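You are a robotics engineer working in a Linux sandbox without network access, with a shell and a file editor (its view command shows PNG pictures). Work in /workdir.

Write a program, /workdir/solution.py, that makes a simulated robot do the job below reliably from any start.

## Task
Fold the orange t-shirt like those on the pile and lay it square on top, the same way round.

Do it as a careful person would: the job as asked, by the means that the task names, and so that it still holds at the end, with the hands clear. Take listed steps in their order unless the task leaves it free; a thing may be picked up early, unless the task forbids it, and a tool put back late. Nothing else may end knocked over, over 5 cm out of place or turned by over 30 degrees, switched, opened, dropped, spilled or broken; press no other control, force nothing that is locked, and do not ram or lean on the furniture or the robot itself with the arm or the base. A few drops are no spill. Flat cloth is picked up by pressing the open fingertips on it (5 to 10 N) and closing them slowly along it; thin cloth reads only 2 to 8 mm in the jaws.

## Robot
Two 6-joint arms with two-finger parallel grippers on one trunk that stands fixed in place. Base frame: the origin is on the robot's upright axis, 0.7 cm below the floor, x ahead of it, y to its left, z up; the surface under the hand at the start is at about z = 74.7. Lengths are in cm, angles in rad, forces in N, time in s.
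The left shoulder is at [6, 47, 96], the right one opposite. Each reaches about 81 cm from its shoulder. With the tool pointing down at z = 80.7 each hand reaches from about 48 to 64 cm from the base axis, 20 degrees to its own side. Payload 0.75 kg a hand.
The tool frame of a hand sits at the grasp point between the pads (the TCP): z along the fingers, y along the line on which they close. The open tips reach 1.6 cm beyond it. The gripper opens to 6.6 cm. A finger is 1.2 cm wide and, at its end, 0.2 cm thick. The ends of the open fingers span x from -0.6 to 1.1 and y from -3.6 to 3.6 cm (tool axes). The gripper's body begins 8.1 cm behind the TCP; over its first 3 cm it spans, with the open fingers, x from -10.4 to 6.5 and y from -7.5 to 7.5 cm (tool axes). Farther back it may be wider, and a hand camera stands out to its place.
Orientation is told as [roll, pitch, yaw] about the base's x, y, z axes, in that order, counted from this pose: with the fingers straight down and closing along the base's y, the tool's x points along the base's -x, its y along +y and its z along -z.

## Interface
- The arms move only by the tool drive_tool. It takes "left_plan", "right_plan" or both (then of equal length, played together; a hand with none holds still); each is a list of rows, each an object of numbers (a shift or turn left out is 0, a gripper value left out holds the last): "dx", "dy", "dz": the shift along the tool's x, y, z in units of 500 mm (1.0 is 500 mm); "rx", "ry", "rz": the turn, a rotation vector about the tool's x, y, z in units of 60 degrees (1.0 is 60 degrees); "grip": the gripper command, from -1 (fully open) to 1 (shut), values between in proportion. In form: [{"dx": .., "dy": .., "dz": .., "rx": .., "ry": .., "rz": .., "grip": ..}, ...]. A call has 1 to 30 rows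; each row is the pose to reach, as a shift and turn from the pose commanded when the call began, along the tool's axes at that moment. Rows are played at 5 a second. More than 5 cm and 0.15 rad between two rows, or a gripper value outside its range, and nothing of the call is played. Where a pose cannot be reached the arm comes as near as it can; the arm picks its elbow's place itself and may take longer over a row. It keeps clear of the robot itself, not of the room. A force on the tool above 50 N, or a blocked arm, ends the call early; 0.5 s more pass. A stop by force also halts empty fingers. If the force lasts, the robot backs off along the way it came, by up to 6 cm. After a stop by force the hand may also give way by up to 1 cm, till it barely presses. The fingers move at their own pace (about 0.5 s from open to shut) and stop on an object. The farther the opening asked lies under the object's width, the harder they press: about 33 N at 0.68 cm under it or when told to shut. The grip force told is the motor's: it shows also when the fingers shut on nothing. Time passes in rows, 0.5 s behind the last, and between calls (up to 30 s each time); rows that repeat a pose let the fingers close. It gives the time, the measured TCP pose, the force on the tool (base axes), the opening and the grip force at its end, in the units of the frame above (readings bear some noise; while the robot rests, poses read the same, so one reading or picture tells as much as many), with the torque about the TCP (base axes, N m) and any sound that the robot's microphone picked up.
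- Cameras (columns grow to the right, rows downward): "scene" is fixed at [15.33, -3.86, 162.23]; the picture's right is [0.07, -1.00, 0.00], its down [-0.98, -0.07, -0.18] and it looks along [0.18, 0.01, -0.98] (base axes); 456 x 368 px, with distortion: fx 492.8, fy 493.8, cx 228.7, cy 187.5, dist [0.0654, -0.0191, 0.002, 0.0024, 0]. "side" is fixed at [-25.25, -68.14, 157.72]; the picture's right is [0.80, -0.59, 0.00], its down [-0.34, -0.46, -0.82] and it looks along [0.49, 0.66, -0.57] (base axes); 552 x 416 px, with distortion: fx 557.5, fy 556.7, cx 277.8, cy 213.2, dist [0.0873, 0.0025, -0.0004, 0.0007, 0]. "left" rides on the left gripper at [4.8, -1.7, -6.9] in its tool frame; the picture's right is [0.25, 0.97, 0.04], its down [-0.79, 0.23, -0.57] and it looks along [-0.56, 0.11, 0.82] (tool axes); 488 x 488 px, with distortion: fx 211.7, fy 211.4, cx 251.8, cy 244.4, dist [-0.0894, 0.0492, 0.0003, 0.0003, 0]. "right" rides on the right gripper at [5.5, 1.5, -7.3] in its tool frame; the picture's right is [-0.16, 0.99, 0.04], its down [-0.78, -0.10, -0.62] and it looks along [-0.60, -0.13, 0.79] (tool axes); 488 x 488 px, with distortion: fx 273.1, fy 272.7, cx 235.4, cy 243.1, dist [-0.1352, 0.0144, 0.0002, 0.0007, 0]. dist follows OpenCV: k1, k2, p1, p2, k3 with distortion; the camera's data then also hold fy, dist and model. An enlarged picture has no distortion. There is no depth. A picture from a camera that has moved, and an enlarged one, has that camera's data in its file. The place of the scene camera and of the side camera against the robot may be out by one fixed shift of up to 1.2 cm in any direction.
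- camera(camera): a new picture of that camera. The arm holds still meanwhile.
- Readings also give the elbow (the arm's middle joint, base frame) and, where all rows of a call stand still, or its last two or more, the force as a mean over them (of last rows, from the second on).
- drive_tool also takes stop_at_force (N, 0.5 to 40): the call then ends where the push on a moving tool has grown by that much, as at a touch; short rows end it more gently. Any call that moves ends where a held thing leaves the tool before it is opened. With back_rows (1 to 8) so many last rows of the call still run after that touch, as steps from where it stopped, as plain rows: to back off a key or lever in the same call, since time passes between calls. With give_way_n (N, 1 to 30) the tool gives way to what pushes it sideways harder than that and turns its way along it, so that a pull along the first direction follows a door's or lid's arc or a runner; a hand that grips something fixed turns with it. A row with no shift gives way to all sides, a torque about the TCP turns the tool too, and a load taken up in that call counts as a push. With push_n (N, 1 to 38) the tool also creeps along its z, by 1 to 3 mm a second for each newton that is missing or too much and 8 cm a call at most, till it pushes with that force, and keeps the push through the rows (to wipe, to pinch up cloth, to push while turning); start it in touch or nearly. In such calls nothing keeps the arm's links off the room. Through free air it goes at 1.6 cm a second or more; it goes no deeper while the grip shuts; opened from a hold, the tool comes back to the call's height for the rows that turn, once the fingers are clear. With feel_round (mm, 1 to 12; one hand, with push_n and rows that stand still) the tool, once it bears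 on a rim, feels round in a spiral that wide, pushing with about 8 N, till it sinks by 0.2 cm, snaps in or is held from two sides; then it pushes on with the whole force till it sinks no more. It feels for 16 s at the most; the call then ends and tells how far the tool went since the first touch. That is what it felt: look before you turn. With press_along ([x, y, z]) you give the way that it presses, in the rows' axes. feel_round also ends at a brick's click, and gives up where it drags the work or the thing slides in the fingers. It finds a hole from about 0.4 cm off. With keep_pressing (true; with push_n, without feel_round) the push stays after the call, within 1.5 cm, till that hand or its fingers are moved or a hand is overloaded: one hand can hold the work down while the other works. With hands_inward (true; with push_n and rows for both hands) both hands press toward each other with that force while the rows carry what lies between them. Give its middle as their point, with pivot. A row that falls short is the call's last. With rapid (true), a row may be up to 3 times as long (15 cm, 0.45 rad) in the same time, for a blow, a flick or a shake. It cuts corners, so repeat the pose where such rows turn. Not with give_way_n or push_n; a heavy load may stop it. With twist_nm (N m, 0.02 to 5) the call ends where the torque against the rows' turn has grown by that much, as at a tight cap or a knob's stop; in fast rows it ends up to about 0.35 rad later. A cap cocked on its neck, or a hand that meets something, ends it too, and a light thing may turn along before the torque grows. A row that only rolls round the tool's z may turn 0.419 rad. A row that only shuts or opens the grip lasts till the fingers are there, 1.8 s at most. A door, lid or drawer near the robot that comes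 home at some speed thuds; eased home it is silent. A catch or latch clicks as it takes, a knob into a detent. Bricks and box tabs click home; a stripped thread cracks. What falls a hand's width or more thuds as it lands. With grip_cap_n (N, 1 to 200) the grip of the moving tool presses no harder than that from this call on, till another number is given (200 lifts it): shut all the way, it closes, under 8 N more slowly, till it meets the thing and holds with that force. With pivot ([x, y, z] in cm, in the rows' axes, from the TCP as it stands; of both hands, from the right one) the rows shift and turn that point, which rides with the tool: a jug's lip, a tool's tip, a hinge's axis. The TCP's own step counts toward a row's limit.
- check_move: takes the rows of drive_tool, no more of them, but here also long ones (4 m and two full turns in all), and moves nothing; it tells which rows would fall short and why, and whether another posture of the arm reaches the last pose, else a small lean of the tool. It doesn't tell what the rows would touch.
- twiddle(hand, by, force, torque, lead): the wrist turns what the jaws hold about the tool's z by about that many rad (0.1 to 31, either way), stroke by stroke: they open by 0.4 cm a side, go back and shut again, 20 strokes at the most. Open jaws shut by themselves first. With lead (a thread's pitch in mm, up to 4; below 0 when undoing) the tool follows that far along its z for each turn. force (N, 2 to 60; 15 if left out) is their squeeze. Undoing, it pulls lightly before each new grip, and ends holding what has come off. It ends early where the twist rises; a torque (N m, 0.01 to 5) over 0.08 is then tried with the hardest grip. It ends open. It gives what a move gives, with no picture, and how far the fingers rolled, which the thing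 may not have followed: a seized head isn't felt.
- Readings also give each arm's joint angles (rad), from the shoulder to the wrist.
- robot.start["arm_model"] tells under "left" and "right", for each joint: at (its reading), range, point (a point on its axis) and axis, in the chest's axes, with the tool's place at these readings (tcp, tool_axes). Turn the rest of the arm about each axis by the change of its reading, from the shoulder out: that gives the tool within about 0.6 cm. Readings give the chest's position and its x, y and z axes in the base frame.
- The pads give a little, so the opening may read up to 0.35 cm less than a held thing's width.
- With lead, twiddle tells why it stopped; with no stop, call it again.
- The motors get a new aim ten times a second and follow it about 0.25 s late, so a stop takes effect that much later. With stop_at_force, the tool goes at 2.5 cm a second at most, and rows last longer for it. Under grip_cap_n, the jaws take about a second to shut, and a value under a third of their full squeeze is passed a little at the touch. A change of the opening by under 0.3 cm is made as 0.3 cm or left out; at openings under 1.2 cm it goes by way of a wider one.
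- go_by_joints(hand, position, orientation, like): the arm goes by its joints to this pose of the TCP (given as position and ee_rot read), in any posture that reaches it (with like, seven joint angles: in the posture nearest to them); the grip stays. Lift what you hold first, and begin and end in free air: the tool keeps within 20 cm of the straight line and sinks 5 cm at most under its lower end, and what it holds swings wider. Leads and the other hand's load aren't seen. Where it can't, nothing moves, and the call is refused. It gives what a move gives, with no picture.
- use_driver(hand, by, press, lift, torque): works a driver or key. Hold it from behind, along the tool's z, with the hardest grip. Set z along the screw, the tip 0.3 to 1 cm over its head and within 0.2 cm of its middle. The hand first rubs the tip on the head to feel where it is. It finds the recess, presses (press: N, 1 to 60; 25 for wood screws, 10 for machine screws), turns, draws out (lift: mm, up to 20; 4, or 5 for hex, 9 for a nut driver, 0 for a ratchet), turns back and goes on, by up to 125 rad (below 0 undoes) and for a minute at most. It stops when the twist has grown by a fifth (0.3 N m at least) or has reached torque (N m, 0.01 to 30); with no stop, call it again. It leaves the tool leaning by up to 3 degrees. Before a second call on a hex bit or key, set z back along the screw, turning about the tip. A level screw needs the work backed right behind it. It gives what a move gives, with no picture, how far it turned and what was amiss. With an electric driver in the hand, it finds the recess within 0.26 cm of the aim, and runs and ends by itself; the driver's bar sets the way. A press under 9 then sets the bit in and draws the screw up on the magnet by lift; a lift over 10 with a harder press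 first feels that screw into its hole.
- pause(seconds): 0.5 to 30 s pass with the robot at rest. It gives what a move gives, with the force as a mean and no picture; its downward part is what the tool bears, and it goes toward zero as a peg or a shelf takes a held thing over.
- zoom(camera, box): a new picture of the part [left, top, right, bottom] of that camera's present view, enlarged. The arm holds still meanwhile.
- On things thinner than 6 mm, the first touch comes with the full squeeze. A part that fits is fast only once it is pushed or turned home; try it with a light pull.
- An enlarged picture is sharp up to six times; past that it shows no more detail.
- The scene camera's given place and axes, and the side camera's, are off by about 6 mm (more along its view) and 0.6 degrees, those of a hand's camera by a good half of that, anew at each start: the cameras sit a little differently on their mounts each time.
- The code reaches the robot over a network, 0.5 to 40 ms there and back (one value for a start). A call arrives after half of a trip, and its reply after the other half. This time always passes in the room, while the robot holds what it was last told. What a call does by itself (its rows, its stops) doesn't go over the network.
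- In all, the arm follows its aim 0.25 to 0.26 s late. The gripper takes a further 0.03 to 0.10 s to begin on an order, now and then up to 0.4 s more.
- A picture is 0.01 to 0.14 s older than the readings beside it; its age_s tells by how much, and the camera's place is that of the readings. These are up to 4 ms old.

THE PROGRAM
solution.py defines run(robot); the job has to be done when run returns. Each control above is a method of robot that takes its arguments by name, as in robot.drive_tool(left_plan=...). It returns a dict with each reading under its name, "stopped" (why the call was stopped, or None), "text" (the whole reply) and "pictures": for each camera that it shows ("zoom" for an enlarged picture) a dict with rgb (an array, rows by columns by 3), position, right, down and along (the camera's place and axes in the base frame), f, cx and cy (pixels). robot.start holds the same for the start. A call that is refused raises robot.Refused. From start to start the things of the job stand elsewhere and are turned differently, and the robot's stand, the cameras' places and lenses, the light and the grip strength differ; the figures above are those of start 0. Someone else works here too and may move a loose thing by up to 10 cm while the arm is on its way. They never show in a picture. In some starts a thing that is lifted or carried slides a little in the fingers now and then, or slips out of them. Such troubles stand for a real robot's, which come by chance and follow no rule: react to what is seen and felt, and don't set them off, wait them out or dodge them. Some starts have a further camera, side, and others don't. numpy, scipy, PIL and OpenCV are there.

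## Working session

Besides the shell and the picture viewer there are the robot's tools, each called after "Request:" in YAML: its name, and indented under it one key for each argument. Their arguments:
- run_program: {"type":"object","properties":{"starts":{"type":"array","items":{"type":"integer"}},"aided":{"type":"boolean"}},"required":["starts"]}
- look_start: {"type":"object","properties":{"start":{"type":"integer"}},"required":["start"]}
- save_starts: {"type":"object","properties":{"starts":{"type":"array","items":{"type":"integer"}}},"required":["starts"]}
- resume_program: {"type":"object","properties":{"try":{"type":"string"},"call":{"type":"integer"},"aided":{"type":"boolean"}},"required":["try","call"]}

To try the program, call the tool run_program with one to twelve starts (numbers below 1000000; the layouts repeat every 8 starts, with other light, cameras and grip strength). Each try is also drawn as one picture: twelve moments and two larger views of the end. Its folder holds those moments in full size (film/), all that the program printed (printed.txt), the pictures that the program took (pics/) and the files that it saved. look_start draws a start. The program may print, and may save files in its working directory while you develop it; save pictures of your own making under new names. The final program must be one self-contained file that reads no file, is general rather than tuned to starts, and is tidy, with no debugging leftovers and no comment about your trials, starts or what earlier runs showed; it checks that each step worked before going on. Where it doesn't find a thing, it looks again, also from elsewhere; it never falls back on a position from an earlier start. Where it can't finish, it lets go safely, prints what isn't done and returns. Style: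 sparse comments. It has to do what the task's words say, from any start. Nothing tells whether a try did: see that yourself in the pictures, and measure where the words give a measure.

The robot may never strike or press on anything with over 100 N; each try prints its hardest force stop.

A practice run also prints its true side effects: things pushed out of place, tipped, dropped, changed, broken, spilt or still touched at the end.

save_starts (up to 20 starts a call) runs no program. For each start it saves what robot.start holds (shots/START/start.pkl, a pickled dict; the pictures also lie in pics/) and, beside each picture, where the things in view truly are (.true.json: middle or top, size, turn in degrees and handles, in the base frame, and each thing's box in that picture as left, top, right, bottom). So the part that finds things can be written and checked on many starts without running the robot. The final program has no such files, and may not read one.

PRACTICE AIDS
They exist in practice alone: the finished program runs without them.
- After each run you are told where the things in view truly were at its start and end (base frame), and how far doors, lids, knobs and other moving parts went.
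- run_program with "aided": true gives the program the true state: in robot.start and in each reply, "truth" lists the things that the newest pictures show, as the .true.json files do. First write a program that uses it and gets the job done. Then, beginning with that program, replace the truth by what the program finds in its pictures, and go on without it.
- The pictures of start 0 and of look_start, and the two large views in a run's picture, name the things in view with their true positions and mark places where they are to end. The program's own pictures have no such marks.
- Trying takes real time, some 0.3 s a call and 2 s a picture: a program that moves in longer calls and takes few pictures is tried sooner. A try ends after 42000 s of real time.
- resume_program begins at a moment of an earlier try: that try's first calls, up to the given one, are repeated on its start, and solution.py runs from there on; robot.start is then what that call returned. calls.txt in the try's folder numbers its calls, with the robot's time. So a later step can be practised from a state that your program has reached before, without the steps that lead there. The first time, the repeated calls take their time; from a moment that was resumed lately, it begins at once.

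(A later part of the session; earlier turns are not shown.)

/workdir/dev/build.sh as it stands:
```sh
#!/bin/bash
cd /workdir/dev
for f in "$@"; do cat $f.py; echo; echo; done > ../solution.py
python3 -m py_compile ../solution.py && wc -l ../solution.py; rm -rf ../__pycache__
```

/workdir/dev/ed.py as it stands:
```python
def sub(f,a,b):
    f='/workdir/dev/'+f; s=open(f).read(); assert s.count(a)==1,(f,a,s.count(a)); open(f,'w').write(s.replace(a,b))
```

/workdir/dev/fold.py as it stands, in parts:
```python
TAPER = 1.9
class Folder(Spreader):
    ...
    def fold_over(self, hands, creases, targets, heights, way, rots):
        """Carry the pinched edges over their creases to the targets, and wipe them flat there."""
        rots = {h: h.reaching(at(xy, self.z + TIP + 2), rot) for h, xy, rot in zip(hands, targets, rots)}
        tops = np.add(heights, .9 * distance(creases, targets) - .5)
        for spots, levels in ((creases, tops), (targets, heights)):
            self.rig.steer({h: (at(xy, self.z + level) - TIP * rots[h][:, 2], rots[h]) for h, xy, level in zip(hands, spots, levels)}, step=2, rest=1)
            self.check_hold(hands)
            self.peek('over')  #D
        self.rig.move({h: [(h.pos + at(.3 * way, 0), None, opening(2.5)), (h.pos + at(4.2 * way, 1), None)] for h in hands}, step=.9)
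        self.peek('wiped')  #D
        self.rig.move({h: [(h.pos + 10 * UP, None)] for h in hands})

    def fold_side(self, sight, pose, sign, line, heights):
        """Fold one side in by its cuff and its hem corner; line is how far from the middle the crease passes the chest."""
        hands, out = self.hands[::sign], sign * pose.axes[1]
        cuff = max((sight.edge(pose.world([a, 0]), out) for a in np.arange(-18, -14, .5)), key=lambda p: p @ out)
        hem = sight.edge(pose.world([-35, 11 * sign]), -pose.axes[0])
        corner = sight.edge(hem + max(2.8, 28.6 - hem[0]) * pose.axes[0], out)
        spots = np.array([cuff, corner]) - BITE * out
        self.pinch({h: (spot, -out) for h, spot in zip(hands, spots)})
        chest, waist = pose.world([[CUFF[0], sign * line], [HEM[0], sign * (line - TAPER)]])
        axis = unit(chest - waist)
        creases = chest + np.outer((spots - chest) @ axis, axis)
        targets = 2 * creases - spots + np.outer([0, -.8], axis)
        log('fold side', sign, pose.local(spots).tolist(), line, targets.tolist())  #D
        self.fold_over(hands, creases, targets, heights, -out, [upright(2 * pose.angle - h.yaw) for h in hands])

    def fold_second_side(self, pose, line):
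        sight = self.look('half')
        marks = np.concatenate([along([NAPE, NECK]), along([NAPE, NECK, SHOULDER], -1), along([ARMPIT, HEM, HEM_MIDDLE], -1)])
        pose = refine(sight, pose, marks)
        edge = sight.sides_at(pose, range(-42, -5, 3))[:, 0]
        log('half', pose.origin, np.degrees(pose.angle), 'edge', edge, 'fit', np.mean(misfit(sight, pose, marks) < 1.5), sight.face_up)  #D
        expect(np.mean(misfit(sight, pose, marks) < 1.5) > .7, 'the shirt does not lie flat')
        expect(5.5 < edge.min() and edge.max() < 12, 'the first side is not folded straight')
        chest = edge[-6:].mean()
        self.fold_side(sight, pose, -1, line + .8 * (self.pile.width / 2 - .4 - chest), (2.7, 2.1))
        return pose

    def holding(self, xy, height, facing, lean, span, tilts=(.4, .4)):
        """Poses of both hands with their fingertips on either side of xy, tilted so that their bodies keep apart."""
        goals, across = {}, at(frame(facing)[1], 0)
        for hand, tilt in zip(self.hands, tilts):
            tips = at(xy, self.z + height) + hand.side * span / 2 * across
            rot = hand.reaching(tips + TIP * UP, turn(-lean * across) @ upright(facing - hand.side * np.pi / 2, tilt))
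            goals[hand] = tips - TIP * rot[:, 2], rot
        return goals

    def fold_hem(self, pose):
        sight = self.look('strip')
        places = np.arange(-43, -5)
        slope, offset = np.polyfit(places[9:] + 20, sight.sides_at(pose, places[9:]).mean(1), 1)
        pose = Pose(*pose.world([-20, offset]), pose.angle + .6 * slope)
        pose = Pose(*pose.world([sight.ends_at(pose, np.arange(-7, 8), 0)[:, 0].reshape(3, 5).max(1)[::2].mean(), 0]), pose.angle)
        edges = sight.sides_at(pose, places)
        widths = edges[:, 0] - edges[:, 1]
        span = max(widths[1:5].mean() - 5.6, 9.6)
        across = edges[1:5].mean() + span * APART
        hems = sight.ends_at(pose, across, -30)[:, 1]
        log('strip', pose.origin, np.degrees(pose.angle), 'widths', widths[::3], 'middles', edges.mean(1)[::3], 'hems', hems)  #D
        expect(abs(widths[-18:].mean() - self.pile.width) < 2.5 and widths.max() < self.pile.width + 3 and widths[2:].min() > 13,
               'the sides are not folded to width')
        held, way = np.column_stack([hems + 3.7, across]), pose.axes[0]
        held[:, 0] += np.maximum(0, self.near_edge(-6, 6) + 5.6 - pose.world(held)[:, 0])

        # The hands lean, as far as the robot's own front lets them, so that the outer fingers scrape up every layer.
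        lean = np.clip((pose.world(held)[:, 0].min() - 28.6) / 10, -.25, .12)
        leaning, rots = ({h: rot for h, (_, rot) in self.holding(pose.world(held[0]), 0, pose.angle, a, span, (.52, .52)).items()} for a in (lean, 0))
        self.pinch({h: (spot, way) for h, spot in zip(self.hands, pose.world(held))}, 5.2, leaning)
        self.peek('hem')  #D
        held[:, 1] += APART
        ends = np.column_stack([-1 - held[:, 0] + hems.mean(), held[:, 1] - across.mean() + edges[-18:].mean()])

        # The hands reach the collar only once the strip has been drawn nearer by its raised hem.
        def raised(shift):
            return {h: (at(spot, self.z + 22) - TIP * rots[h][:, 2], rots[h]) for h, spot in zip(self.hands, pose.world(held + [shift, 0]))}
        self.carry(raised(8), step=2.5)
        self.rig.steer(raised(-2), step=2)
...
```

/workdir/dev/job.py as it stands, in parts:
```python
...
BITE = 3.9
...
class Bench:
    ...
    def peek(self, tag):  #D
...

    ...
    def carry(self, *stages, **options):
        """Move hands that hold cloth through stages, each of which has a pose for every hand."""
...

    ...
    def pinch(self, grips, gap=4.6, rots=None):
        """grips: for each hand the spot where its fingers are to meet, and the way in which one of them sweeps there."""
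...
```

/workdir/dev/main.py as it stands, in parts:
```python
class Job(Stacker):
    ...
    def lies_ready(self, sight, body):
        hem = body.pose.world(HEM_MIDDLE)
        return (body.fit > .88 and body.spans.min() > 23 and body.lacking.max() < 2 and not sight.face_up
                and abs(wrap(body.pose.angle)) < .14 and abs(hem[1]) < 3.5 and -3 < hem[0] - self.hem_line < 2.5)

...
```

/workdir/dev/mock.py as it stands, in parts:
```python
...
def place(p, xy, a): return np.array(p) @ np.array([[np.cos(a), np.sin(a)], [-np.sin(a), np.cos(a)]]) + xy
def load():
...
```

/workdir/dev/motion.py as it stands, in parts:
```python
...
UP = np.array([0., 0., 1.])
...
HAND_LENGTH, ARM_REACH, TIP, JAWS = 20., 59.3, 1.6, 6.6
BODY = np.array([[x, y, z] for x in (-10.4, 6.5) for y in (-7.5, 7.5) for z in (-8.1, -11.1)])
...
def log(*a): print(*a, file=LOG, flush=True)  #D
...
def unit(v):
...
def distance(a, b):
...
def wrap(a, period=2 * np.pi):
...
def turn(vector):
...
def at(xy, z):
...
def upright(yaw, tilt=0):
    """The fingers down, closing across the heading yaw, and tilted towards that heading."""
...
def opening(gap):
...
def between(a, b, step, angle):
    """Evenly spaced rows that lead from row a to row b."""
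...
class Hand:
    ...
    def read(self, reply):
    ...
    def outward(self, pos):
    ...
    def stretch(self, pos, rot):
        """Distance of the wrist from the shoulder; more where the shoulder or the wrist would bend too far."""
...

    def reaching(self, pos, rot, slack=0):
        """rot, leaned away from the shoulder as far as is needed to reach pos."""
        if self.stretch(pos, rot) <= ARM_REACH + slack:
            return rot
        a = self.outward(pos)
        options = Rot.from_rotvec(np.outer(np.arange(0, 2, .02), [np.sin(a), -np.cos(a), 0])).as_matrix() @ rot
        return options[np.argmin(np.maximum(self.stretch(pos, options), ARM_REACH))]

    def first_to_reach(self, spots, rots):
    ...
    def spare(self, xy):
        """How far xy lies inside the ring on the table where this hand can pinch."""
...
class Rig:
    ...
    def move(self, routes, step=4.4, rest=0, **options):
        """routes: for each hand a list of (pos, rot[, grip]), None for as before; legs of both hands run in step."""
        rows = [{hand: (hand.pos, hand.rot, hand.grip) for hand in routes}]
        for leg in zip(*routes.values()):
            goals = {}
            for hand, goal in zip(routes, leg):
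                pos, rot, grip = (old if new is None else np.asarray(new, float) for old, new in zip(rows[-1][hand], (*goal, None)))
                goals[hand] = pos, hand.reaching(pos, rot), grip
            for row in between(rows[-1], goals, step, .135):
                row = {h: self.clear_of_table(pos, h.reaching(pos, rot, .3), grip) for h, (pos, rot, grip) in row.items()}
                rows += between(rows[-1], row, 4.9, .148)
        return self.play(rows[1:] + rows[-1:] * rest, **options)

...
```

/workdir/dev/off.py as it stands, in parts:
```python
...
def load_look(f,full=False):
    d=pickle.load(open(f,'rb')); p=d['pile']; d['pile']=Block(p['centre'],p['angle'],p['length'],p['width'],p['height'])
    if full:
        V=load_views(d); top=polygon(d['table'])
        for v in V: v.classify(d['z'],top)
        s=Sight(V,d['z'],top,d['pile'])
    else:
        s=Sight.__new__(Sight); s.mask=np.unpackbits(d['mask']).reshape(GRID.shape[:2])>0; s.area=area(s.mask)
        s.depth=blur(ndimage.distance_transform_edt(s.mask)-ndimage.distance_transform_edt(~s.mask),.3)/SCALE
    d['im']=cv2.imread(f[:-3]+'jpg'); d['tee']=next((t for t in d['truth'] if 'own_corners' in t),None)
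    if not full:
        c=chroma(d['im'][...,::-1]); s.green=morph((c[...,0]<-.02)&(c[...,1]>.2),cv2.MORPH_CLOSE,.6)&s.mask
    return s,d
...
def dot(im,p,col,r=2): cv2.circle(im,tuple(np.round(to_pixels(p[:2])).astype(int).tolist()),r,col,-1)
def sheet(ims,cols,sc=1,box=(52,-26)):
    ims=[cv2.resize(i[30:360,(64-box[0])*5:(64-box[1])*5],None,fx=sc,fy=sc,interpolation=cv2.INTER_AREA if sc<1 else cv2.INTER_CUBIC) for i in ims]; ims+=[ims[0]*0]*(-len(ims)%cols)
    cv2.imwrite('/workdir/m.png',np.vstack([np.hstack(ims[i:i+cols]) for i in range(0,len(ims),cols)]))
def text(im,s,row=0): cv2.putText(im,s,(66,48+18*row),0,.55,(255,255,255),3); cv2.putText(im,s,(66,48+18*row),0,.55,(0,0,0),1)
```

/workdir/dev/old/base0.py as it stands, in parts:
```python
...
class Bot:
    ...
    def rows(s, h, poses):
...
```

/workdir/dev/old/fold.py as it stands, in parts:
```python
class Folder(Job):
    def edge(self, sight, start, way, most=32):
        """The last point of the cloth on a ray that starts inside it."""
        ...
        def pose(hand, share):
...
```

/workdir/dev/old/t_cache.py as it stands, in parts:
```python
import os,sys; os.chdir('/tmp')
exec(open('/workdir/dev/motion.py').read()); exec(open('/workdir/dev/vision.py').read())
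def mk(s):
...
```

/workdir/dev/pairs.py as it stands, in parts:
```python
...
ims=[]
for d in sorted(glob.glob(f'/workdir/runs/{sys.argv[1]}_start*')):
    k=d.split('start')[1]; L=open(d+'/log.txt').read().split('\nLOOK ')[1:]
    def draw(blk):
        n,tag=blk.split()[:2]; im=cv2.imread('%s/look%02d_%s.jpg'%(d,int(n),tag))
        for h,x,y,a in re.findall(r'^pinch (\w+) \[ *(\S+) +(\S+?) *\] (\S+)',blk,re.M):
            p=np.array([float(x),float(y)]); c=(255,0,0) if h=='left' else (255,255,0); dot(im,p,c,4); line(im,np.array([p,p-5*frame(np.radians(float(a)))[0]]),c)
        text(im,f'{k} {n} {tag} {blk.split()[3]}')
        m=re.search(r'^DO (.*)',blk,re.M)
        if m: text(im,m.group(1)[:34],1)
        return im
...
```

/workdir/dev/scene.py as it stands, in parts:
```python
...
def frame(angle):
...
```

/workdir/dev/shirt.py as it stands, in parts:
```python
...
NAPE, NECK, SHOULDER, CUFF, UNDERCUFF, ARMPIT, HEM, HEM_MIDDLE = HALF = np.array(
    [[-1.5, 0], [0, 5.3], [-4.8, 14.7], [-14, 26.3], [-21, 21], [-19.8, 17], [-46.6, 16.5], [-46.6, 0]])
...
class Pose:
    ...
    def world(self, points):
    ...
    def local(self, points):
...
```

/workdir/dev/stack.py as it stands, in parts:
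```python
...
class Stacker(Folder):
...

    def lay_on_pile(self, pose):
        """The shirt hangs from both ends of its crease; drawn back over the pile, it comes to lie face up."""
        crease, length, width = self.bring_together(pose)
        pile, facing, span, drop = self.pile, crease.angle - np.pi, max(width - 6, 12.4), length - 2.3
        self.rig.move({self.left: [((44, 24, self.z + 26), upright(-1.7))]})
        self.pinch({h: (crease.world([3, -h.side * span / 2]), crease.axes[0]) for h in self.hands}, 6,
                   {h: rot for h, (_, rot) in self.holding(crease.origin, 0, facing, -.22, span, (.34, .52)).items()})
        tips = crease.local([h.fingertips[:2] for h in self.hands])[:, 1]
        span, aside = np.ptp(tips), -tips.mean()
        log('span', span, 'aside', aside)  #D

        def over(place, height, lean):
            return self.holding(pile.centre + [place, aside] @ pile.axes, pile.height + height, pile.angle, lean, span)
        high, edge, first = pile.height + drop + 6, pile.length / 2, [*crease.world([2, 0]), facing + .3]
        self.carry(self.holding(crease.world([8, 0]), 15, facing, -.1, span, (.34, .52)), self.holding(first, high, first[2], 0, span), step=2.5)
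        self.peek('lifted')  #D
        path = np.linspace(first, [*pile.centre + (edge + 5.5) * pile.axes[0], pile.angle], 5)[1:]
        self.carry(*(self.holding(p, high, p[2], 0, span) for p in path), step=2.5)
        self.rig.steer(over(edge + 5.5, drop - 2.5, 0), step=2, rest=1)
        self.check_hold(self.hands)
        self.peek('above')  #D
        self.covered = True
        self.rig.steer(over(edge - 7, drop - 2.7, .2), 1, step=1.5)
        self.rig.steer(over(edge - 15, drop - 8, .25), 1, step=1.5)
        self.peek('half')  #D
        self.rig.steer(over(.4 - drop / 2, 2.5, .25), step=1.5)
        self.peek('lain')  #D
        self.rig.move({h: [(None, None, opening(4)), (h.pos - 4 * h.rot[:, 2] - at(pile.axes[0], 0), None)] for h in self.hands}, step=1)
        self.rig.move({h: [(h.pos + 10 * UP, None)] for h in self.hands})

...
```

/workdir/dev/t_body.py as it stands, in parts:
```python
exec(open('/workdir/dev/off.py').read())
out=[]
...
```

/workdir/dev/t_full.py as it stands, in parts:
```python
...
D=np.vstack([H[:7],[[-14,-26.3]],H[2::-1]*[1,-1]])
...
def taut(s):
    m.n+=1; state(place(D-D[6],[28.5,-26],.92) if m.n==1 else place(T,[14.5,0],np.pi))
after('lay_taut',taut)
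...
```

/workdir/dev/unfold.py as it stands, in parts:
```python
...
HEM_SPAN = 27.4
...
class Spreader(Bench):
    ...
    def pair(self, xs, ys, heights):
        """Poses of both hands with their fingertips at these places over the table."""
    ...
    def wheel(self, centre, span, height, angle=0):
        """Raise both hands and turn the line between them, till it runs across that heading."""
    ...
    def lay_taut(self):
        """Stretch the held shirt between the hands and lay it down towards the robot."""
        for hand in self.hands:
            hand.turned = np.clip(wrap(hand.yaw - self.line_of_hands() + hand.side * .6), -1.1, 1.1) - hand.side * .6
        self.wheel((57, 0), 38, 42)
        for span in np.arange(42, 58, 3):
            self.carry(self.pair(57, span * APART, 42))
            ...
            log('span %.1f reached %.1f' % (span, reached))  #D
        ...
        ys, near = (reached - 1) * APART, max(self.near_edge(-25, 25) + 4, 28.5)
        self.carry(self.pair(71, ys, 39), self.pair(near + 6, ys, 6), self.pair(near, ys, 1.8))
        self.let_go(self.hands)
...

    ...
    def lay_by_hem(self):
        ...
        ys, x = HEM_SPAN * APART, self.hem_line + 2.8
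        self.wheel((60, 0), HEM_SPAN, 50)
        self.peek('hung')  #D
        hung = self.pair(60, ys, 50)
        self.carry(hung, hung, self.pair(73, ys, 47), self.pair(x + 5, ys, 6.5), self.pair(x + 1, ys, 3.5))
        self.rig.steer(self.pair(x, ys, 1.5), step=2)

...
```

```bash
cd /workdir/dev; python3 - <<'EOF'
exec(open('/workdir/dev/ed.py').read())
sub('motion.py','''    def reaching(self, pos, rot, slack=0):
        """rot, leaned away from the shoulder as far as is needed to reach pos."""
        if self.stretch(pos, rot) <= ARM_REACH + slack:
            return rot
        a = self.outward(pos)
        options = Rot.from_rotvec(np.outer(np.arange(0, 2, .02), [np.sin(a), -np.cos(a), 0])).as_matrix() @ rot
        return options[np.argmin(np.maximum(self.stretch(pos, options), ARM_REACH))]
''','''    def reaching(self, pos, rot, slack=0, beyond=0):
        """rot, leaned away from the shoulder as far as is needed to reach pos."""
        if self.stretch(pos - beyond * rot[:, 2], rot) <= ARM_REACH + slack:
            return rot
        a = self.outward(pos)
        options = Rot.from_rotvec(np.outer(np.arange(0, 2, .02), [np.sin(a), -np.cos(a), 0])).as_matrix() @ rot
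        return options[np.argmin(np.maximum(self.stretch(pos - beyond * options[..., 2], options), ARM_REACH))]

    def touching(self, spot, rot):
        """The pose that brings the fingertips to spot."""
        rot = self.reaching(spot, rot, beyond=TIP)
        return spot - TIP * rot[:, 2], rot
''')
sub('motion.py',"""        for leg in zip(*routes.values()):
            goals = {}""","""        pace = 2.2 if options.get('rapid') else 1
        for leg in zip(*routes.values()):
            goals = {}""")
sub('motion.py',"between(rows[-1], goals, step, .135)","between(rows[-1], goals, step, .135 * pace)")
sub('motion.py',"between(rows[-1], row, 4.9, .148)","between(rows[-1], row, 4.9 * pace, .148 * pace)")
sub('unfold.py',"""        self.wheel((60, 0), HEM_SPAN, 50)
        self.peek('hung')  #D
        hung = self.pair(60, ys, 50)
        self.carry(hung, hung, self.pair(73, ys, 47), self.pair(x + 5, ys, 6.5), self.pair(x + 1, ys, 3.5))
""","""        self.wheel((56, 0), HEM_SPAN, 49)
        self.peek('hung')  #D
        path = (56, 49), (56, 49), (71, 46), (56, 29), (x + 5, 6.5), (x + 1, 3.5)
        self.carry(*(self.pair(x, ys, height) for x, height in path), step=5.2, rapid=True)
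""")
sub('unfold.py',"self.carry(self.pair(71, ys, 39), self.pair(near + 6, ys, 6), self.pair(near, ys, 1.8))",
 "self.carry(*(self.pair(x, ys, height) for x, height in ((70, 39), (58, 27), (near + 6, 6), (near + 1, 3), (near, 1.8))), rapid=True)")
sub('fold.py',"""        rots = {h: h.reaching(at(xy, self.z + TIP + 2), rot) for h, xy, rot in zip(hands, targets, rots)}
""","")
sub('fold.py',"{h: (at(xy, self.z + level) - TIP * rots[h][:, 2], rots[h]) for h, xy, level in zip(hands, spots, levels)}","{h: h.touching(at(xy, self.z + level), rot) for h, xy, level, rot in zip(hands, spots, levels, rots)}")
sub('fold.py',"""(h.pos + at(4.2 * way, 1), None)] for h in hands}, step=.9)""","""(h.pos + at(np.clip(8.5 + h.spare(xy), 2, 4.2) * way, 1), None)]
                       for h, xy in zip(hands, targets)}, step=.9)""")
sub('fold.py',"""        goals, across = {}, at(frame(facing)[1], 0)
        for hand, tilt in zip(self.hands, tilts):
            tips = at(xy, self.z + height) + hand.side * span / 2 * across
            rot = hand.reaching(tips + TIP * UP, turn(-lean * across) @ upright(facing - hand.side * np.pi / 2, tilt))
            goals[hand] = tips - TIP * rot[:, 2], rot
        return goals
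""","""        across = at(frame(facing)[1], 0)
        return {h: h.touching(at(xy, self.z + height) + h.side * span / 2 * across, turn(-lean * across) @ upright(facing - h.side * np.pi / 2, tilt))
                for h, tilt in zip(self.hands, tilts)}
""")
s=open('fold.py').read(); a=s.index('    def holding('); b=s.index('    def fold_hem'); open('fold.py','w').write(s[:a]+s[b:])
sub('stack.py','    def lay_on_pile',s[a:b]+'    def lay_on_pile')
sub('fold.py',"""        # The hands lean, as far as the robot's own front lets them, so that the outer fingers scrape up every layer.""","""        # The hands stand back to back; they lean, if the robot's front lets them, so that the outer fingers scrape up every layer.""")
sub('fold.py',"""        leaning, rots = ({h: rot for h, (_, rot) in self.holding(pose.world(held[0]), 0, pose.angle, a, span, (.52, .52)).items()} for a in (lean, 0))
        self.pinch({h: (spot, way) for h, spot in zip(self.hands, pose.world(held))}, 5.2, leaning)
""","""        rots = {h: upright(pose.angle + 1.45 * h.side, -.22) for h in self.hands}
        self.pinch({h: (spot, way) for h, spot in zip(self.hands, pose.world(held))}, 5.2,
                   {h: turn(-lean * at(pose.axes[1], 0)) @ rot for h, rot in rots.items()})
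""")
sub('fold.py',"{h: (at(spot, self.z + 22) - TIP * rots[h][:, 2], rots[h]) for h","{h: h.touching(at(spot, self.z + 22), rots[h]) for h")
sub('t_full.py',"place(D-D[6],[28.5,-26],.92)","place((D-D[6])*[1,-1],[28.5,-26],.65)")
EOF
./build.sh motion vision scene shirt job unfold fold stack main; time python3 t_full.py 23; grep -E "^(DO|SETB|FAIL|MISS|BODY|Trace)|Error" /tmp/mock/log.txt | cut -c1-150
```

```text
1399 ../solution.py
layout 2
singular left [59. -4. 79.] [-0.77  1.16  0.83  0.2   0.14 -1.  ] ['work:1375', 'advance:1364', 'fold_side:1093', 'fold_over:1075']
singular left [60. -5. 84.] [-0.78  1.1   0.87  0.34  0.1  -1.15] ['work:1375', 'advance:1364', 'fold_side:1093', 'fold_over:1078']
singular right [59.  6. 80.] [ 0.79  1.2   0.77 -0.1   0.15  0.84] ['work:1375', 'advance:1365', 'insist:1327', 'fold_second_side:1104', 'fold_side:1093', 'fold_over:1075']
fast right [59.  7. 81.] [ 0.81  1.19  0.81  0.78 -0.04 -0.02] ['work:1375', 'advance:1365', 'insist:1327', 'fold_second_side:1104', 'fold_side:1093', 'fold_over:1075']
singular right [59.  8. 85.] [ 0.81  1.14  0.81  2.05 -0.04 -1.3 ] ['work:1375', 'advance:1365', 'insist:1327', 'fold_second_side:1104', 'fold_side:1093', 'fold_over:1078']
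fast right [59.  8. 85.] [ 0.81  1.14  0.81  2.05 -0.04 -1.3 ] ['work:1375', 'advance:1365', 'insist:1327', 'fold_second_side:1104', 'fold_side:1093', 'fold_over:1078']
limit right [4] [59.  8. 94.] [ 0.81  0.98  0.79  2.96 -0.2  -2.21] ['work:1375', 'advance:1366', 'insist:1327', 'fold_hem:1108', 'look:810', 'shoot:771', 'park:763']
singular right [59.  8. 94.] [ 0.81  0.98  0.79  2.96 -0.2  -2.21] ['work:1375', 'advance:1366', 'insist:1327', 'fold_hem:1108', 'look:810', 'shoot:771', 'park:763']
layout 3
singular left [59. -6. 79.] [-0.79  1.18  0.79  0.1   0.15 -0.84] ['work:1375', 'advance:1364', 'fold_side:1093', 'fold_over:1075']
fast left [59. -7. 81.] [-0.8   1.19  0.81  1.64  0.03 -2.39] ['work:1375', 'advance:1364', 'fold_side:1093', 'fold_over:1075']
limit left [6] [59. -8. 81.] [-0.81  1.21  0.79  2.2   0.05 -2.95] ['work:1375', 'advance:1364', 'fold_side:1093', 'fold_over:1075']
singular left [59. -8. 85.] [-0.81  1.13  0.82  1.28  0.04 -2.04] ['work:1375', 'advance:1364', 'fold_side:1093', 'fold_over:1078']
fast left [59. -8. 85.] [-0.81  1.13  0.82  1.28  0.04 -2.04] ['work:1375', 'advance:1364', 'fold_side:1093', 'fold_over:1078']
singular left [59. -8. 94.] [-0.81  0.97  0.8   0.21  0.19 -0.96] ['work:1375', 'advance:1365', 'insist:1327', 'fold_second_side:1096', 'look:810', 'shoot:771', 'park:763']
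singular right [59.  4. 79.] [ 0.77  1.17  0.82 -0.12  0.17  0.92] ['work:1375', 'advance:1365', 'insist:1327', 'fold_second_side:1104', 'fold_side:1093', 'fold_over:1075']
fast right [60.  6. 81.] [ 0.79  1.17  0.84 -1.9   0.04  2.71] ['work:1375', 'advance:1365', 'insist:1327', 'fold_second_side:1104', 'fold_side:1093', 'fold_over:1075']
singular right [60.  6. 84.] [ 0.79  1.1   0.87 -0.86  0.05  1.67] ['work:1375', 'advance:1365', 'insist:1327', 'fold_second_side:1104', 'fold_side:1093', 'fold_over:1078']
fast right [60.  6. 84.] [ 0.79  1.1   0.87 -0.86  0.05  1.67] ['work:1375', 'advance:1365', 'insist:1327', 'fold_second_side:1104', 'fold_side:1093', 'fold_over:1078']
DO loosen
DO loosen
DO g
BODY [61.09  0.06] -180 fit 1.00 surplus 0 [25.62 25.58] [11.69 11.72] False
DO open_out
BODY [26.43  0.25] 2 fit 1.00 surplus 0 [25.9  25.94] [0.04 0.03] False
DO fold
DONE
DO loosen
DO loosen
DO g
BODY [61.09  0.06] -180 fit 1.00 surplus 0 [25.62 25.58] [11.69 11.72] False
DO open_out
BODY [26.44 -0.08] -2 fit 1.00 surplus 0 [25.96 25.88] [0.05 0.02] False
DO fold
DONE
real	1m47.006s
user	2m27.442s
sys	0m1.512s
```

```bash
cd /workdir/dev; python3 - <<'EOF'
exec(open('/workdir/dev/ed.py').read())
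s=open('fold.py').read(); a=s.index('    def fold_side('); b=s.index('    def fold_second_side')
s=s[:a]+'''    def fold_side(self, sight, pose, sign, line, heights):
        """Fold one side in by its sleeve and its hem corner; line is how far from the middle the crease passes the chest."""
        hands, out = self.hands[::sign], sign * pose.axes[1]
        chest, waist = pose.world([[CUFF[0], sign * line], [HEM[0], sign * (line - TAPER)]])
        axis = unit(chest - waist)
        hem = sight.edge(pose.world([-35, 11 * sign]), -pose.axes[0])
        corner = sight.edge(hem + max(2.8, 28.6 - hem[0]) * pose.axes[0], out)

        # The sleeve is taken as near to its tip as the hand can carry it over.
        for place, bite in np.linspace((-15.5, 4.2), (-18.5, 4.8), 7):
            spots = np.array([sight.edge(pose.world([place, 0]), out) - bite * out, corner - BITE * out])
            creases = chest + np.outer((spots - chest) @ axis, axis)
            targets = 2 * creases - spots + np.outer([0, -.8], axis)
            if hands[0].spare(targets[0]) > -1:
                break
        log('fold side', sign, pose.local(spots).round(1).tolist(), line, targets.round(1).tolist())  #D
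        self.pinch({h: (spot, -out) for h, spot in zip(hands, spots)}, gap=5)
        self.fold_over(hands, creases, targets, heights, -out, [upright(2 * pose.angle - h.yaw) for h in hands])

'''+s[b:]
a=s.index("        self.rig.move({h: [(h.pos + at(.3 * way"); b=s.index('    def fold_side(')
s=s[:a]+'''        wipes = [min(4.2, 1.4 * (73 - distance(xy, h.shoulder[:2]))) for h, xy in zip(hands, targets)]
        self.rig.move({h: [(h.pos + at(.3 * way, 0), rot, opening(2.5)), (h.pos + at(wipe * way, 1), rot)]
                       for h, rot, wipe in zip(hands, rots, wipes)}, step=.9)
        self.peek('wiped')  #D
        self.rig.move({h: [(h.pos + 10 * UP, rot)] for h, rot in zip(hands, rots)})

'''+s[b:]
open('fold.py','w').write(s)
sub('main.py',"abs(wrap(body.pose.angle)) < .14 and abs(hem[1]) < 3.5 and","abs(body.pose.angle) < .15 and abs(hem[1]) < 3.5 and abs(body.pose.world([-17, 0])[1]) < 4\n                and")
EOF
./build.sh motion vision scene shirt job unfold fold stack main; time python3 t_full.py 2; grep -E "^(fold|SETB|FAIL|MISS|DONE|Trace)|Error" /tmp/mock/log.txt | cut -c1-150
```

```text
1405 ../solution.py
layout 2
fold side 1 [[-16.0, 20.5], [-43.9, 12.7]] 9.358613034482005 [[58.4, -0.5], [28.8, 2.9]]
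fold side -1 [[-17.5, -19.1], [-43.8, -12.7]] 9.12550346206761 [[56.6, 2.6], [29.1, -1.7]]
DONE
real	0m55.700s
user	1m16.477s
sys	0m0.889s
```

Request:
run_program:
  starts: [48,49,50,51,52,53,54,55,56,57,58,61]
  aided: true

```text
start 48: the program ran to its end; ended at 454 s after 471 calls; force stops 0; side effects: none; picture: runs/035_start48/film.png
truly, at the start (base frame, cm): orange t-shirt middle [36.0, -4.8, 77.7], its own corners (two of the hem, then the upper outer ends) [[29.8, -14.2, 75.1], [33.1, -11.2, 75.5], [38.4, -14.7, 74.8], [31.3, 5.5, 74.8]], the middle of its top edge [42.5, -12.8, 74.9], 20% lying open; folded orange t-shirt middle [49.4, -36.4, 79.6]; folded orange t-shirt middle [49.6, -36.9, 77.6]; folded orange t-shirt middle [49.8, -36.1, 75.7]
truly, at the end (base frame, cm): orange t-shirt middle [48.4, 1.9, 75.1], its own corners (two of the hem, then the upper outer ends) [[26.2, -16.4, 76.7], [24.7, 13.1, 75.9], [61.1, 20.7, 75.6], [65.7, -16.6, 75.7]], the middle of its top edge [69.9, 4.6, 74.9], 89% lying open; folded orange t-shirt middle [49.4, -40.7, 79.4]; folded orange t-shirt middle [49.6, -40.7, 77.4]; folded orange t-shirt middle [50.1, -39.7, 75.6]
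Not done: out of time

start 49: the program ran to its end; ended at 424 s after 419 calls; force stops 0; side effects: tee pile was pushed out of place; picture: runs/035_start49/film.png
truly, at the start (base frame, cm): orange t-shirt middle [43.9, 1.9, 77.3], its own corners (two of the hem, then the upper outer ends) [[42.5, -13.1, 75.9], [45.7, -8.1, 75.0], [44.4, -4.9, 74.8], [36.4, 12.9, 74.8]], the middle of its top edge [54.6, 3.9, 75.9], 23% lying open; folded orange t-shirt middle [48.4, -26.4, 79.7]; folded orange t-shirt middle [48.0, -26.9, 77.6]; folded orange t-shirt middle [48.8, -26.7, 75.7]
truly, at the end (base frame, cm): orange t-shirt middle [36.5, -4.2, 75.4], its own corners (two of the hem, then the upper outer ends) [[43.9, 1.6, 74.9], [23.9, 20.6, 75.2], [57.3, 9.0, 76.4], [29.5, -24.3, 77.6]], the middle of its top edge [48.7, -17.6, 74.9], 61% lying open; folded orange t-shirt middle [48.0, -40.8, 79.3]; folded orange t-shirt middle [47.8, -40.5, 77.4]; folded orange t-shirt middle [48.3, -39.5, 75.6]
Not done: out of time

start 50: the program ran to its end; ended at 744 s after 894 calls; force stops 0; side effects: tee pile was pushed out of place; picture: runs/035_start50/film.png
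truly, at the start (base frame, cm): orange t-shirt middle [48.5, 8.8, 76.8], its own corners (two of the hem, then the upper outer ends) [[40.3, 12.6, 73.9], [44.9, 7.4, 73.8], [47.3, 2.6, 73.8], [38.9, 19.5, 73.8]], the middle of its top edge [59.2, 7.5, 75.0], 19% lying open; folded orange t-shirt middle [41.8, -33.2, 78.6]; folded orange t-shirt middle [42.1, -33.7, 76.6]; folded orange t-shirt middle [42.1, -32.9, 74.7]
truly, at the end (base frame, cm): orange t-shirt middle [39.7, 0.8, 74.5], its own corners (two of the hem, then the upper outer ends) [[51.1, -2.7, 75.3], [32.2, -27.3, 75.7], [55.6, -4.9, 75.1], [31.7, 25.6, 75.6]], the middle of its top edge [49.6, 15.5, 74.6], 54% lying open; folded orange t-shirt middle [42.4, -40.8, 78.3]; folded orange t-shirt middle [42.7, -40.7, 76.3]; folded orange t-shirt middle [43.2, -39.7, 74.6]
Not done: the shirt is not folded

start 51: the program ran to its end; ended at 436 s after 416 calls; force stops 0; side effects: none; picture: runs/035_start51/film.png
truly, at the start (base frame, cm): orange t-shirt middle [43.2, -4.4, 77.4], its own corners (two of the hem, then the upper outer ends) [[35.9, -6.6, 74.2], [41.8, -4.7, 75.2], [45.5, -12.7, 74.1], [37.5, 5.4, 74.1]], the middle of its top edge [54.5, -9.6, 74.7], 17% lying open
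truly, at the end (base frame, cm): orange t-shirt middle [50.9, 1.7, 74.4], its own corners (two of the hem, then the upper outer ends) [[25.9, -15.9, 75.6], [25.9, 15.7, 75.3], [64.1, 20.3, 74.9], [66.2, -15.0, 75.7]], the middle of its top edge [71.3, 2.4, 74.3], 89% lying open; folded orange t-shirt middle [47.0, -44.6, 78.9]; folded orange t-shirt middle [46.4, -44.7, 76.9]; folded orange t-shirt middle [47.1, -45.1, 74.9]
Not done: out of time

start 52: the program ran to its end; ended at 478 s after 482 calls; force stops 0; side effects: none; picture: runs/035_start52/film.png
truly, at the start (base frame, cm): orange t-shirt middle [45.6, -8.2, 76.7], its own corners (two of the hem, then the upper outer ends) [[37.5, -8.3, 74.1], [39.8, -16.2, 74.3], [44.5, -17.0, 74.0], [40.2, 1.5, 74.0]], the middle of its top edge [56.4, -9.7, 75.2], 20% lying open; folded orange t-shirt middle [38.6, -38.0, 78.9]; folded orange t-shirt middle [39.0, -38.4, 76.8]; folded orange t-shirt middle [38.9, -37.6, 74.9]
truly, at the end (base frame, cm): orange t-shirt middle [41.8, 1.6, 74.6], its own corners (two of the hem, then the upper outer ends) [[64.8, -15.3, 74.1], [59.0, 14.6, 74.1], [31.6, 20.2, 76.7], [31.3, -23.3, 75.9]], the middle of its top edge [39.8, 2.7, 74.5], 71% lying open; folded orange t-shirt middle [38.6, -41.5, 78.4]; folded orange t-shirt middle [39.1, -41.2, 76.5]; folded orange t-shirt middle [39.5, -40.3, 74.8]
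Not done: out of time

start 53: the program ran to its end; ended at 455 s after 457 calls; force stops 0; side effects: tee pile was pushed out of place; picture: runs/035_start53/film.png
truly, at the start (base frame, cm): orange t-shirt middle [46.9, 9.9, 76.9], its own corners (two of the hem, then the upper outer ends) [[41.6, 13.6, 74.0], [47.7, 13.1, 75.9], [52.3, 3.9, 73.9], [41.3, 17.0, 73.9]], the middle of its top edge [58.8, 10.7, 74.0], 20% lying open; folded orange t-shirt middle [53.8, -19.8, 78.7]; folded orange t-shirt middle [53.7, -20.4, 76.7]; folded orange t-shirt middle [54.3, -19.7, 74.8]
truly, at the end (base frame, cm): orange t-shirt middle [38.7, 1.3, 74.5], its own corners (two of the hem, then the upper outer ends) [[60.2, -18.7, 74.7], [63.8, 14.7, 74.9], [24.5, 16.6, 74.6], [29.1, -22.3, 77.0]], the middle of its top edge [35.0, 4.1, 74.5], 73% lying open; folded orange t-shirt middle [53.5, -39.7, 78.4]; folded orange t-shirt middle [53.6, -39.2, 76.5]; folded orange t-shirt middle [54.2, -37.9, 74.7]
Not done: out of time

start 54: the program ran to its end; ended at 428 s after 427 calls; force stops 0; side effects: tee pile was pushed out of place; picture: runs/035_start54/film.png
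truly, at the start (base frame, cm): orange t-shirt middle [45.7, 2.9, 76.5], its own corners (two of the hem, then the upper outer ends) [[43.1, -0.5, 74.3], [47.3, -4.7, 78.2], [45.1, -8.5, 73.4], [38.2, 10.2, 73.4]], the middle of its top edge [55.0, 0.5, 74.3], 17% lying open; folded orange t-shirt middle [50.9, -34.5, 78.2]; folded orange t-shirt middle [51.0, -35.1, 76.2]; folded orange t-shirt middle [51.3, -34.3, 74.2]
truly, at the end (base frame, cm): orange t-shirt middle [39.3, 0.8, 73.9], its own corners (two of the hem, then the upper outer ends) [[61.2, 18.8, 74.3], [61.1, -13.7, 74.0], [31.2, -26.1, 74.5], [29.5, 25.3, 75.4]], the middle of its top edge [39.5, 0.1, 73.8], 70% lying open; folded orange t-shirt middle [51.0, -40.6, 77.9]; folded orange t-shirt middle [51.1, -40.6, 76.0]; folded orange t-shirt middle [51.7, -39.6, 74.1]
Not done: out of time

start 55: the program ran to its end; ended at 398 s after 377 calls; force stops 0; side effects: none; picture: runs/035_start55/film.png
truly, at the start (base frame, cm): orange t-shirt middle [39.3, 1.6, 76.5], its own corners (two of the hem, then the upper outer ends) [[33.2, 1.2, 73.3], [40.7, -3.4, 73.6], [42.7, -4.0, 73.3], [35.6, 7.8, 73.3]], the middle of its top edge [49.4, 0.0, 73.3], 17% lying open; folded orange t-shirt middle [42.7, -45.1, 78.1]; folded orange t-shirt middle [43.0, -45.6, 76.1]; folded orange t-shirt middle [43.1, -44.8, 74.1]
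truly, at the end (base frame, cm): orange t-shirt middle [50.3, 0.5, 73.7], its own corners (two of the hem, then the upper outer ends) [[25.5, -15.2, 75.1], [28.4, 14.0, 73.4], [61.6, 18.3, 73.3], [62.0, -15.5, 73.3]], the middle of its top edge [71.4, 0.5, 73.4], 91% lying open; folded orange t-shirt middle [42.7, -45.1, 78.1]; folded orange t-shirt middle [43.0, -45.6, 76.1]; folded orange t-shirt middle [43.1, -44.8, 74.1]
Not done: out of time

start 56: the program ran to its end; ended at 414 s after 409 calls; force stops 0; side effects: none; picture: runs/035_start56/film.png
truly, at the start (base frame, cm): orange t-shirt middle [36.0, -4.8, 77.7], its own corners (two of the hem, then the upper outer ends) [[29.8, -14.2, 75.1], [33.1, -11.2, 75.5], [38.4, -14.7, 74.8], [31.3, 5.5, 74.8]], the middle of its top edge [42.5, -12.8, 74.9], 20% lying open; folded orange t-shirt middle [49.4, -36.4, 79.6]
truly, at the end (base frame, cm): orange t-shirt middle [50.0, 1.7, 75.2], its own corners (two of the hem, then the upper outer ends) [[26.5, -13.8, 74.9], [27.6, 12.1, 75.7], [59.6, 18.8, 75.6], [63.4, -15.2, 74.8]], the middle of its top edge [70.8, 3.6, 74.9], 86% lying open; folded orange t-shirt middle [49.5, -40.8, 79.3]; folded orange t-shirt middle [49.7, -40.8, 77.4]; folded orange t-shirt middle [50.2, -39.8, 75.6]
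Not done: out of time

start 57: the program ran to its end; ended at 426 s after 432 calls; force stops 0; side effects: tee pile was pushed out of place; picture: runs/035_start57/film.png
truly, at the start (base frame, cm): orange t-shirt middle [43.9, 1.9, 77.3], its own corners (two of the hem, then the upper outer ends) [[42.5, -13.1, 75.9], [45.7, -8.1, 75.0], [44.4, -4.9, 74.8], [36.4, 12.9, 74.8]], the middle of its top edge [54.6, 3.9, 75.9], 23% lying open; folded orange t-shirt middle [48.4, -26.4, 79.7]; folded orange t-shirt middle [48.0, -26.9, 77.6]; folded orange t-shirt middle [48.8, -26.6, 75.7]
truly, at the end (base frame, cm): orange t-shirt middle [48.2, -0.2, 75.3], its own corners (two of the hem, then the upper outer ends) [[31.3, -14.9, 77.0], [29.6, 13.3, 76.2], [60.5, 25.3, 75.5], [60.2, -14.2, 77.5]], the middle of its top edge [68.9, -0.7, 75.0], 82% lying open; folded orange t-shirt middle [48.1, -41.0, 79.3]; folded orange t-shirt middle [47.9, -40.8, 77.4]; folded orange t-shirt middle [48.5, -39.8, 75.6]
Not done: out of time

start 58: the program ran to its end; ended at 455 s after 467 calls; force stops 0; side effects: tee pile was pushed out of place; picture: runs/035_start58/film.png
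truly, at the start (base frame, cm): orange t-shirt middle [48.5, 8.8, 76.8], its own corners (two of the hem, then the upper outer ends) [[40.3, 12.6, 73.9], [44.9, 7.5, 73.8], [47.3, 2.6, 73.8], [38.9, 19.5, 73.8]], the middle of its top edge [59.2, 7.5, 75.0], 19% lying open; folded orange t-shirt middle [41.8, -33.2, 78.6]; folded orange t-shirt middle [42.2, -33.7, 76.6]; folded orange t-shirt middle [42.1, -32.8, 74.7]
truly, at the end (base frame, cm): orange t-shirt middle [52.3, -1.4, 74.3], its own corners (two of the hem, then the upper outer ends) [[31.4, -13.3, 76.9], [30.1, 15.8, 75.6], [67.5, 21.8, 74.8], [64.9, -17.4, 75.6]], the middle of its top edge [70.1, -4.3, 73.9], 87% lying open; folded orange t-shirt middle [42.4, -40.5, 78.3]; folded orange t-shirt middle [42.7, -40.5, 76.4]; folded orange t-shirt middle [43.2, -39.5, 74.6]
Not done: out of time

start 61: the program ran to its end; ended at 646 s after 873 calls; force stops 0; side effects: tee pile was pushed out of place; picture: runs/035_start61/film.png
truly, at the start (base frame, cm): orange t-shirt middle [46.9, 9.9, 76.9], its own corners (two of the hem, then the upper outer ends) [[41.6, 13.6, 74.0], [47.7, 13.1, 75.9], [52.3, 3.9, 73.9], [41.3, 17.0, 73.9]], the middle of its top edge [58.8, 10.7, 74.0], 20% lying open; folded orange t-shirt middle [53.8, -19.8, 78.7]; folded orange t-shirt middle [53.7, -20.4, 76.7]; folded orange t-shirt middle [54.3, -19.7, 74.8]
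truly, at the end (base frame, cm): orange t-shirt middle [43.1, 4.2, 74.3], its own corners (two of the hem, then the upper outer ends) [[58.3, -22.0, 74.3], [25.1, -17.1, 74.0], [30.5, 16.1, 73.9], [57.8, 12.4, 73.9]], the middle of its top edge [43.8, 25.3, 74.0], 86% lying open; folded orange t-shirt middle [53.1, -41.6, 78.3]; folded orange t-shirt middle [53.4, -40.5, 76.4]; folded orange t-shirt middle [54.0, -39.1, 74.7]
Not done: the shirt is not folded
```

```bash
cd /workdir/dev; cat > summ.sh <<'EOF'
#!/bin/bash
for k in $(ls -d /workdir/runs/$1*); do echo $(basename $k | sed 's/.*start//'): $(awk '/^LOOK/{if ($3=="open"||$3=="survey") printf "%s ", $5; else if ($3!="trail" && $3!="face" && $3!="drawn") printf "%s ", $3} /^DO /{printf "%s ", ($2=="loosen")?"L":($2=="lay_taut")?"C":($2=="open_out")?"H":$2} /^SETBACK|^MISSED|^FAILED|^DONE|Error/{printf "[%s] ", $0} /^real/{printf "%.0fmin", $2/60}' $k/log.txt); done
EOF
./summ.sh 035
```

```text
48: 292 room L 510 L 1037 L 1115 C 1189 H 1429 H 1571 H 1584 C 1232 H 1462 H 1598 H 1616 [FAILED out of time] 46min
49: 372 room L 596 L 548 L 1279 L 1336 C 1221 H 1534 H 1636 H 1627 L 1098 [FAILED out of time] 47min
50: 335 room L 517 L 1138 [SETBACK a hand has no hold of the cloth] 1103 [SETBACK a hand has no hold of the cloth] 1104 [SETBACK a hand has no hold of the cloth] 1093 [SETBACK a hand has no hold of the cloth] 1084 [SETBACK a hand has no hold of the cloth] 1075 [SETBACK a hand has no hold of the cloth] 1079 [SETBACK a hand has no hold of the cloth] 1067 [SETBACK a hand has no hold of the cloth] 1061 [SETBACK a hand has no hold of the cloth] 1062 [SETBACK a hand has no hold of the cloth] 1055 L [SETBACK a hand has no hold of the cloth] 1057 L [SETBACK a hand has no hold of the cloth] 1059 L [SETBACK a hand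 has no hold of the cloth] 1056 L [SETBACK a hand has no hold of the cloth] 1056 L [SETBACK a hand has no hold of the cloth] 1058 L [SETBACK a hand has no hold of the cloth] 1057 L [SETBACK a hand has no hold of the cloth] 1057 L [SETBACK a hand has no hold of the cloth] 1055 L [SETBACK a hand has no hold of the cloth] 1059 L [SETBACK a hand has no hold of the cloth] 1057 L [SETBACK a hand has no hold of the cloth] 1058 L [SETBACK a hand has no hold of the cloth] 1058 L [SETBACK a hand has no hold of the cloth] 1058 L [SETBACK a hand has no hold of the cloth] 1056 L [SETBACK a hand has no hold of the cloth] 1059 L [SETBACK a hand has no hold of the cloth] 1058 L [SETBACK a hand has no hold of the cloth] 1058 L [SETBACK a hand has no hold of the cloth] 1057 [FAILED the shirt is not folded] 35min
51: 269 L 347 L 1262 C 1226 H 1544 H 1593 H 1592 L 929 L 1212 H 1542 H 1656 [FAILED out of time] 47min
52: 328 room room room L 608 L 610 L 1484 L 1111 L 1179 H 1611 H 1651 H 1705 C 1284 [FAILED out of time] 47min
53: 307 room L 618 L 1224 H across 1608 H 1581 H 1504 C 1309 H 1540 H 1604 C 1274 C 1321 [FAILED out of time] 48min
54: 278 room L 486 L 1351 H 1505 H 1618 H 1624 L 846 L 964 L 1014 L 1267 [FAILED out of time] 47min
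55: 260 L 386 L 925 L 764 L 1010 C 1223 H across 1637 H 1700 H 1684 [FAILED out of time] 46min
56: 304 room L 549 L 867 L 997 L 1073 C 1216 H across 1567 H 1614 H 1585 [FAILED out of time] 46min
57: 370 room L 361 L 963 L 1090 C 1188 H across 1626 H 1637 H 1645 C 1319 H 1490 [FAILED out of time] 45min
58: 325 room L 596 L 1315 L 1227 H across [SETBACK the hem corners do not lie free] 1098 L 1223 H 1528 H 1661 H 1635 C 1259 H 1605 [FAILED out of time] 47min
61: 309 room room L 500 L 1199 H across 1495 H 1643 H 1522 C 1590 [SETBACK the cloth is out of reach] 1590 [SETBACK the cloth is out of reach] 1586 [SETBACK the cloth is out of reach] 1587 [SETBACK the cloth is out of reach] 1587 [SETBACK the cloth is out of reach] 1588 [SETBACK the cloth is out of reach] 1589 [SETBACK the cloth is out of reach] 1589 [SETBACK the cloth is out of reach] 1588 [SETBACK the cloth is out of reach] 1589 [SETBACK the cloth is out of reach] 1589 [SETBACK the cloth is out of reach] 1587 [SETBACK the cloth is out of reach] 1590 [SETBACK the cloth is out of reach] 1589 [SETBACK the cloth is out of reach] 1587 [SETBACK the cloth is out of reach] 1589 [SETBACK the cloth is out of reach] 1589 [SETBACK the cloth is out of reach] 1589 [SETBACK the cloth is out of reach] 1589 [SETBACK the cloth is out of reach] 1587 [SETBACK the cloth is out of reach] 1586 [SETBACK the cloth is out of reach] 1589 [SETBACK the cloth is out of reach] 1587 [SETBACK the cloth is out of reach] 1587 [SETBACK the cloth is out of reach] 1587 [FAILED the shirt is not folded] 39min
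```

```bash
cd /workdir/dev; cat > after.py <<'EOF'
exec(open('/workdir/dev/off.py').read())
import re
ims=[]
for d in sorted(glob.glob(f'/workdir/runs/{sys.argv[1]}_start*')):
    k=d.split('start')[1]; L=open(d+'/log.txt').read().split('\nLOOK ')[1:]
    for i,blk in enumerate(L[:-1]):
        if re.search(sys.argv[2],blk,re.M):
            blk=next((b for b in L[i+1:] if b.split()[1]==os.environ.get('TAG','open')),None)
            if not blk: continue
            n,tag=blk.split()[:2]; im=cv2.imread('%s/look%02d_%s.jpg'%(d,int(n),tag))
            t=next((t for t in pickle.load(open('%s/look%02d_%s.pkl'%(d,int(n),tag),'rb'))['truth'] if 'own_corners' in t),None)
            if t: [dot(im,p,(255,0,0),3) for p in t['own_corners']]
            im=im[45:345,165:475].copy(); m=re.search(r'^BODY.*fit (\S+) surplus (.*)',blk,re.M)
            for r,s in enumerate((f'{k} {n} {blk.split()[3]}'+(' '+m.group(1) if m else ''),)): cv2.putText(im,s,(2,16+18*r),0,.6,(255,255,255),3); cv2.putText(im,s,(2,16+18*r),0,.6,(0,0,0),1)
            ims.append(cv2.resize(im,None,fx=float(sys.argv[3]),fy=float(sys.argv[3]),interpolation=cv2.INTER_AREA))
a,b=(int(v) for v in os.environ.get('R','0,999').split(',')); print(len(ims)); ims=ims[a:b]; cols=int(sys.argv[4]); ims+=[ims[0]*0]*(-len(ims)%cols)
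cv2.imwrite('/workdir/m.png',np.vstack([np.hstack(ims[i:i+cols]) for i in range(0,len(ims),cols)]))
EOF
python3 after.py 035 'DO open_out' .62 8; grep -h "^BODY" ../runs/035_start{48,49,51,52,54,55,57}/log.txt | awk '$0 !~ /-?1[67][0-9] fit/'
```

```text
43
BODY [49.51 14.75] -140 fit 0.61 surplus 23 [18.44 14.4 ] [ 6.69 10.68] True
BODY [29.81  1.1 ] -1 fit 0.97 surplus 0 [20.46 20.33] [4.55 3.75] False
BODY [27.15  0.34] 1 fit 1.00 surplus 0 [22.84 21.37] [0.7  1.96] False
BODY [26.25  0.53] -1 fit 1.00 surplus 0 [21.79 21.84] [0.65 0.7 ] False
BODY [27.94 -1.14] 3 fit 0.99 surplus 0 [21.56 21.29] [2.55 3.18] False
BODY [25.89  1.21] -1 fit 0.97 surplus 0 [23.13 20.62] [-0.11 -0.3 ] False
BODY [ 43.18 -19.48] 108 fit 0.82 surplus 0 [11.19 25.4 ] [5.99 0.74] True
BODY [26.61 -0.08] 1 fit 0.99 surplus 2 [20.45 20.16] [0.53 0.83] False
BODY [26.6   0.08] 0 fit 0.93 surplus 13 [22.01 20.99] [-2.14 -0.35] False
BODY [26.43  0.4 ] 0 fit 0.96 surplus 8 [22.05 20.76] [-1.68 -0.65] False
BODY [26.56  0.43] -5 fit 1.00 surplus 0 [20.27 21.47] [1.13 1.25] False
BODY [26.25  0.32] -3 fit 1.00 surplus 0 [25.88 18.31] [1.45 1.57] False
BODY [26.37  1.21] -2 fit 1.00 surplus 0 [23.11 19.03] [0.87 1.43] False
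BODY [44.51 18.  ] -134 fit 0.56 surplus 4 [20.27  7.06] [ 3.79 13.69] False
BODY [27.05  0.26] -1 fit 1.00 surplus 0 [21.91 20.88] [1.   1.16] False
BODY [ 48.77 -21.75] 103 fit 0.86 surplus 9 [ 9.24 26.31] [1.37 0.11] True
BODY [26.58 -0.03] 4 fit 0.93 surplus 13 [19.72 25.22] [-0.38  0.02] False
BODY [28.58  0.36] 0 fit 0.93 surplus 13 [21.29 24.9 ] [-0.56 -0.42] False
BODY [26.92 -0.23] 2 fit 0.93 surplus 13 [21.46 25.49] [-1.5  -1.02] False
BODY [25.89  0.09] -4 fit 0.97 surplus 6 [25.06 20.29] [4.22 0.49] True
BODY [26.3   0.33] 1 fit 0.97 surplus 6 [24.23 20.65] [-0.54 -0.45] True
BODY [26.49 -0.02] -1 fit 0.97 surplus 5 [22.05 19.94] [-0.7  -1.33] True
BODY [45.3  17.74] -139 fit 0.59 surplus 6 [20.13  6.52] [ 7.12 14.88] True
BODY [43.1  21.38] -91 fit 0.69 surplus 0 [ 1.95 17.99] [17.22  3.94] False
BODY [25.9   0.64] 2 fit 0.98 surplus 3 [20.3  22.29] [-1.47 -0.33] False
BODY [25.58  0.29] 1 fit 0.94 surplus 12 [21.51 20.3 ] [-2.07 -1.4 ] False
BODY [44.51 10.75] -122 fit 0.64 surplus 21 [17.82  8.35] [ 4.45 10.04] True
BODY [26.9  0.1] 2 fit 0.99 surplus 1 [21.02 21.25] [-0.9  -0.66] False
BODY [26.48  0.25] 0 fit 0.98 surplus 3 [20.97 21.23] [-0.78 -0.72] False
BODY [25.85  0.44] 3 fit 0.98 surplus 3 [20.82 21.45] [-0.76 -0.79] False
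```

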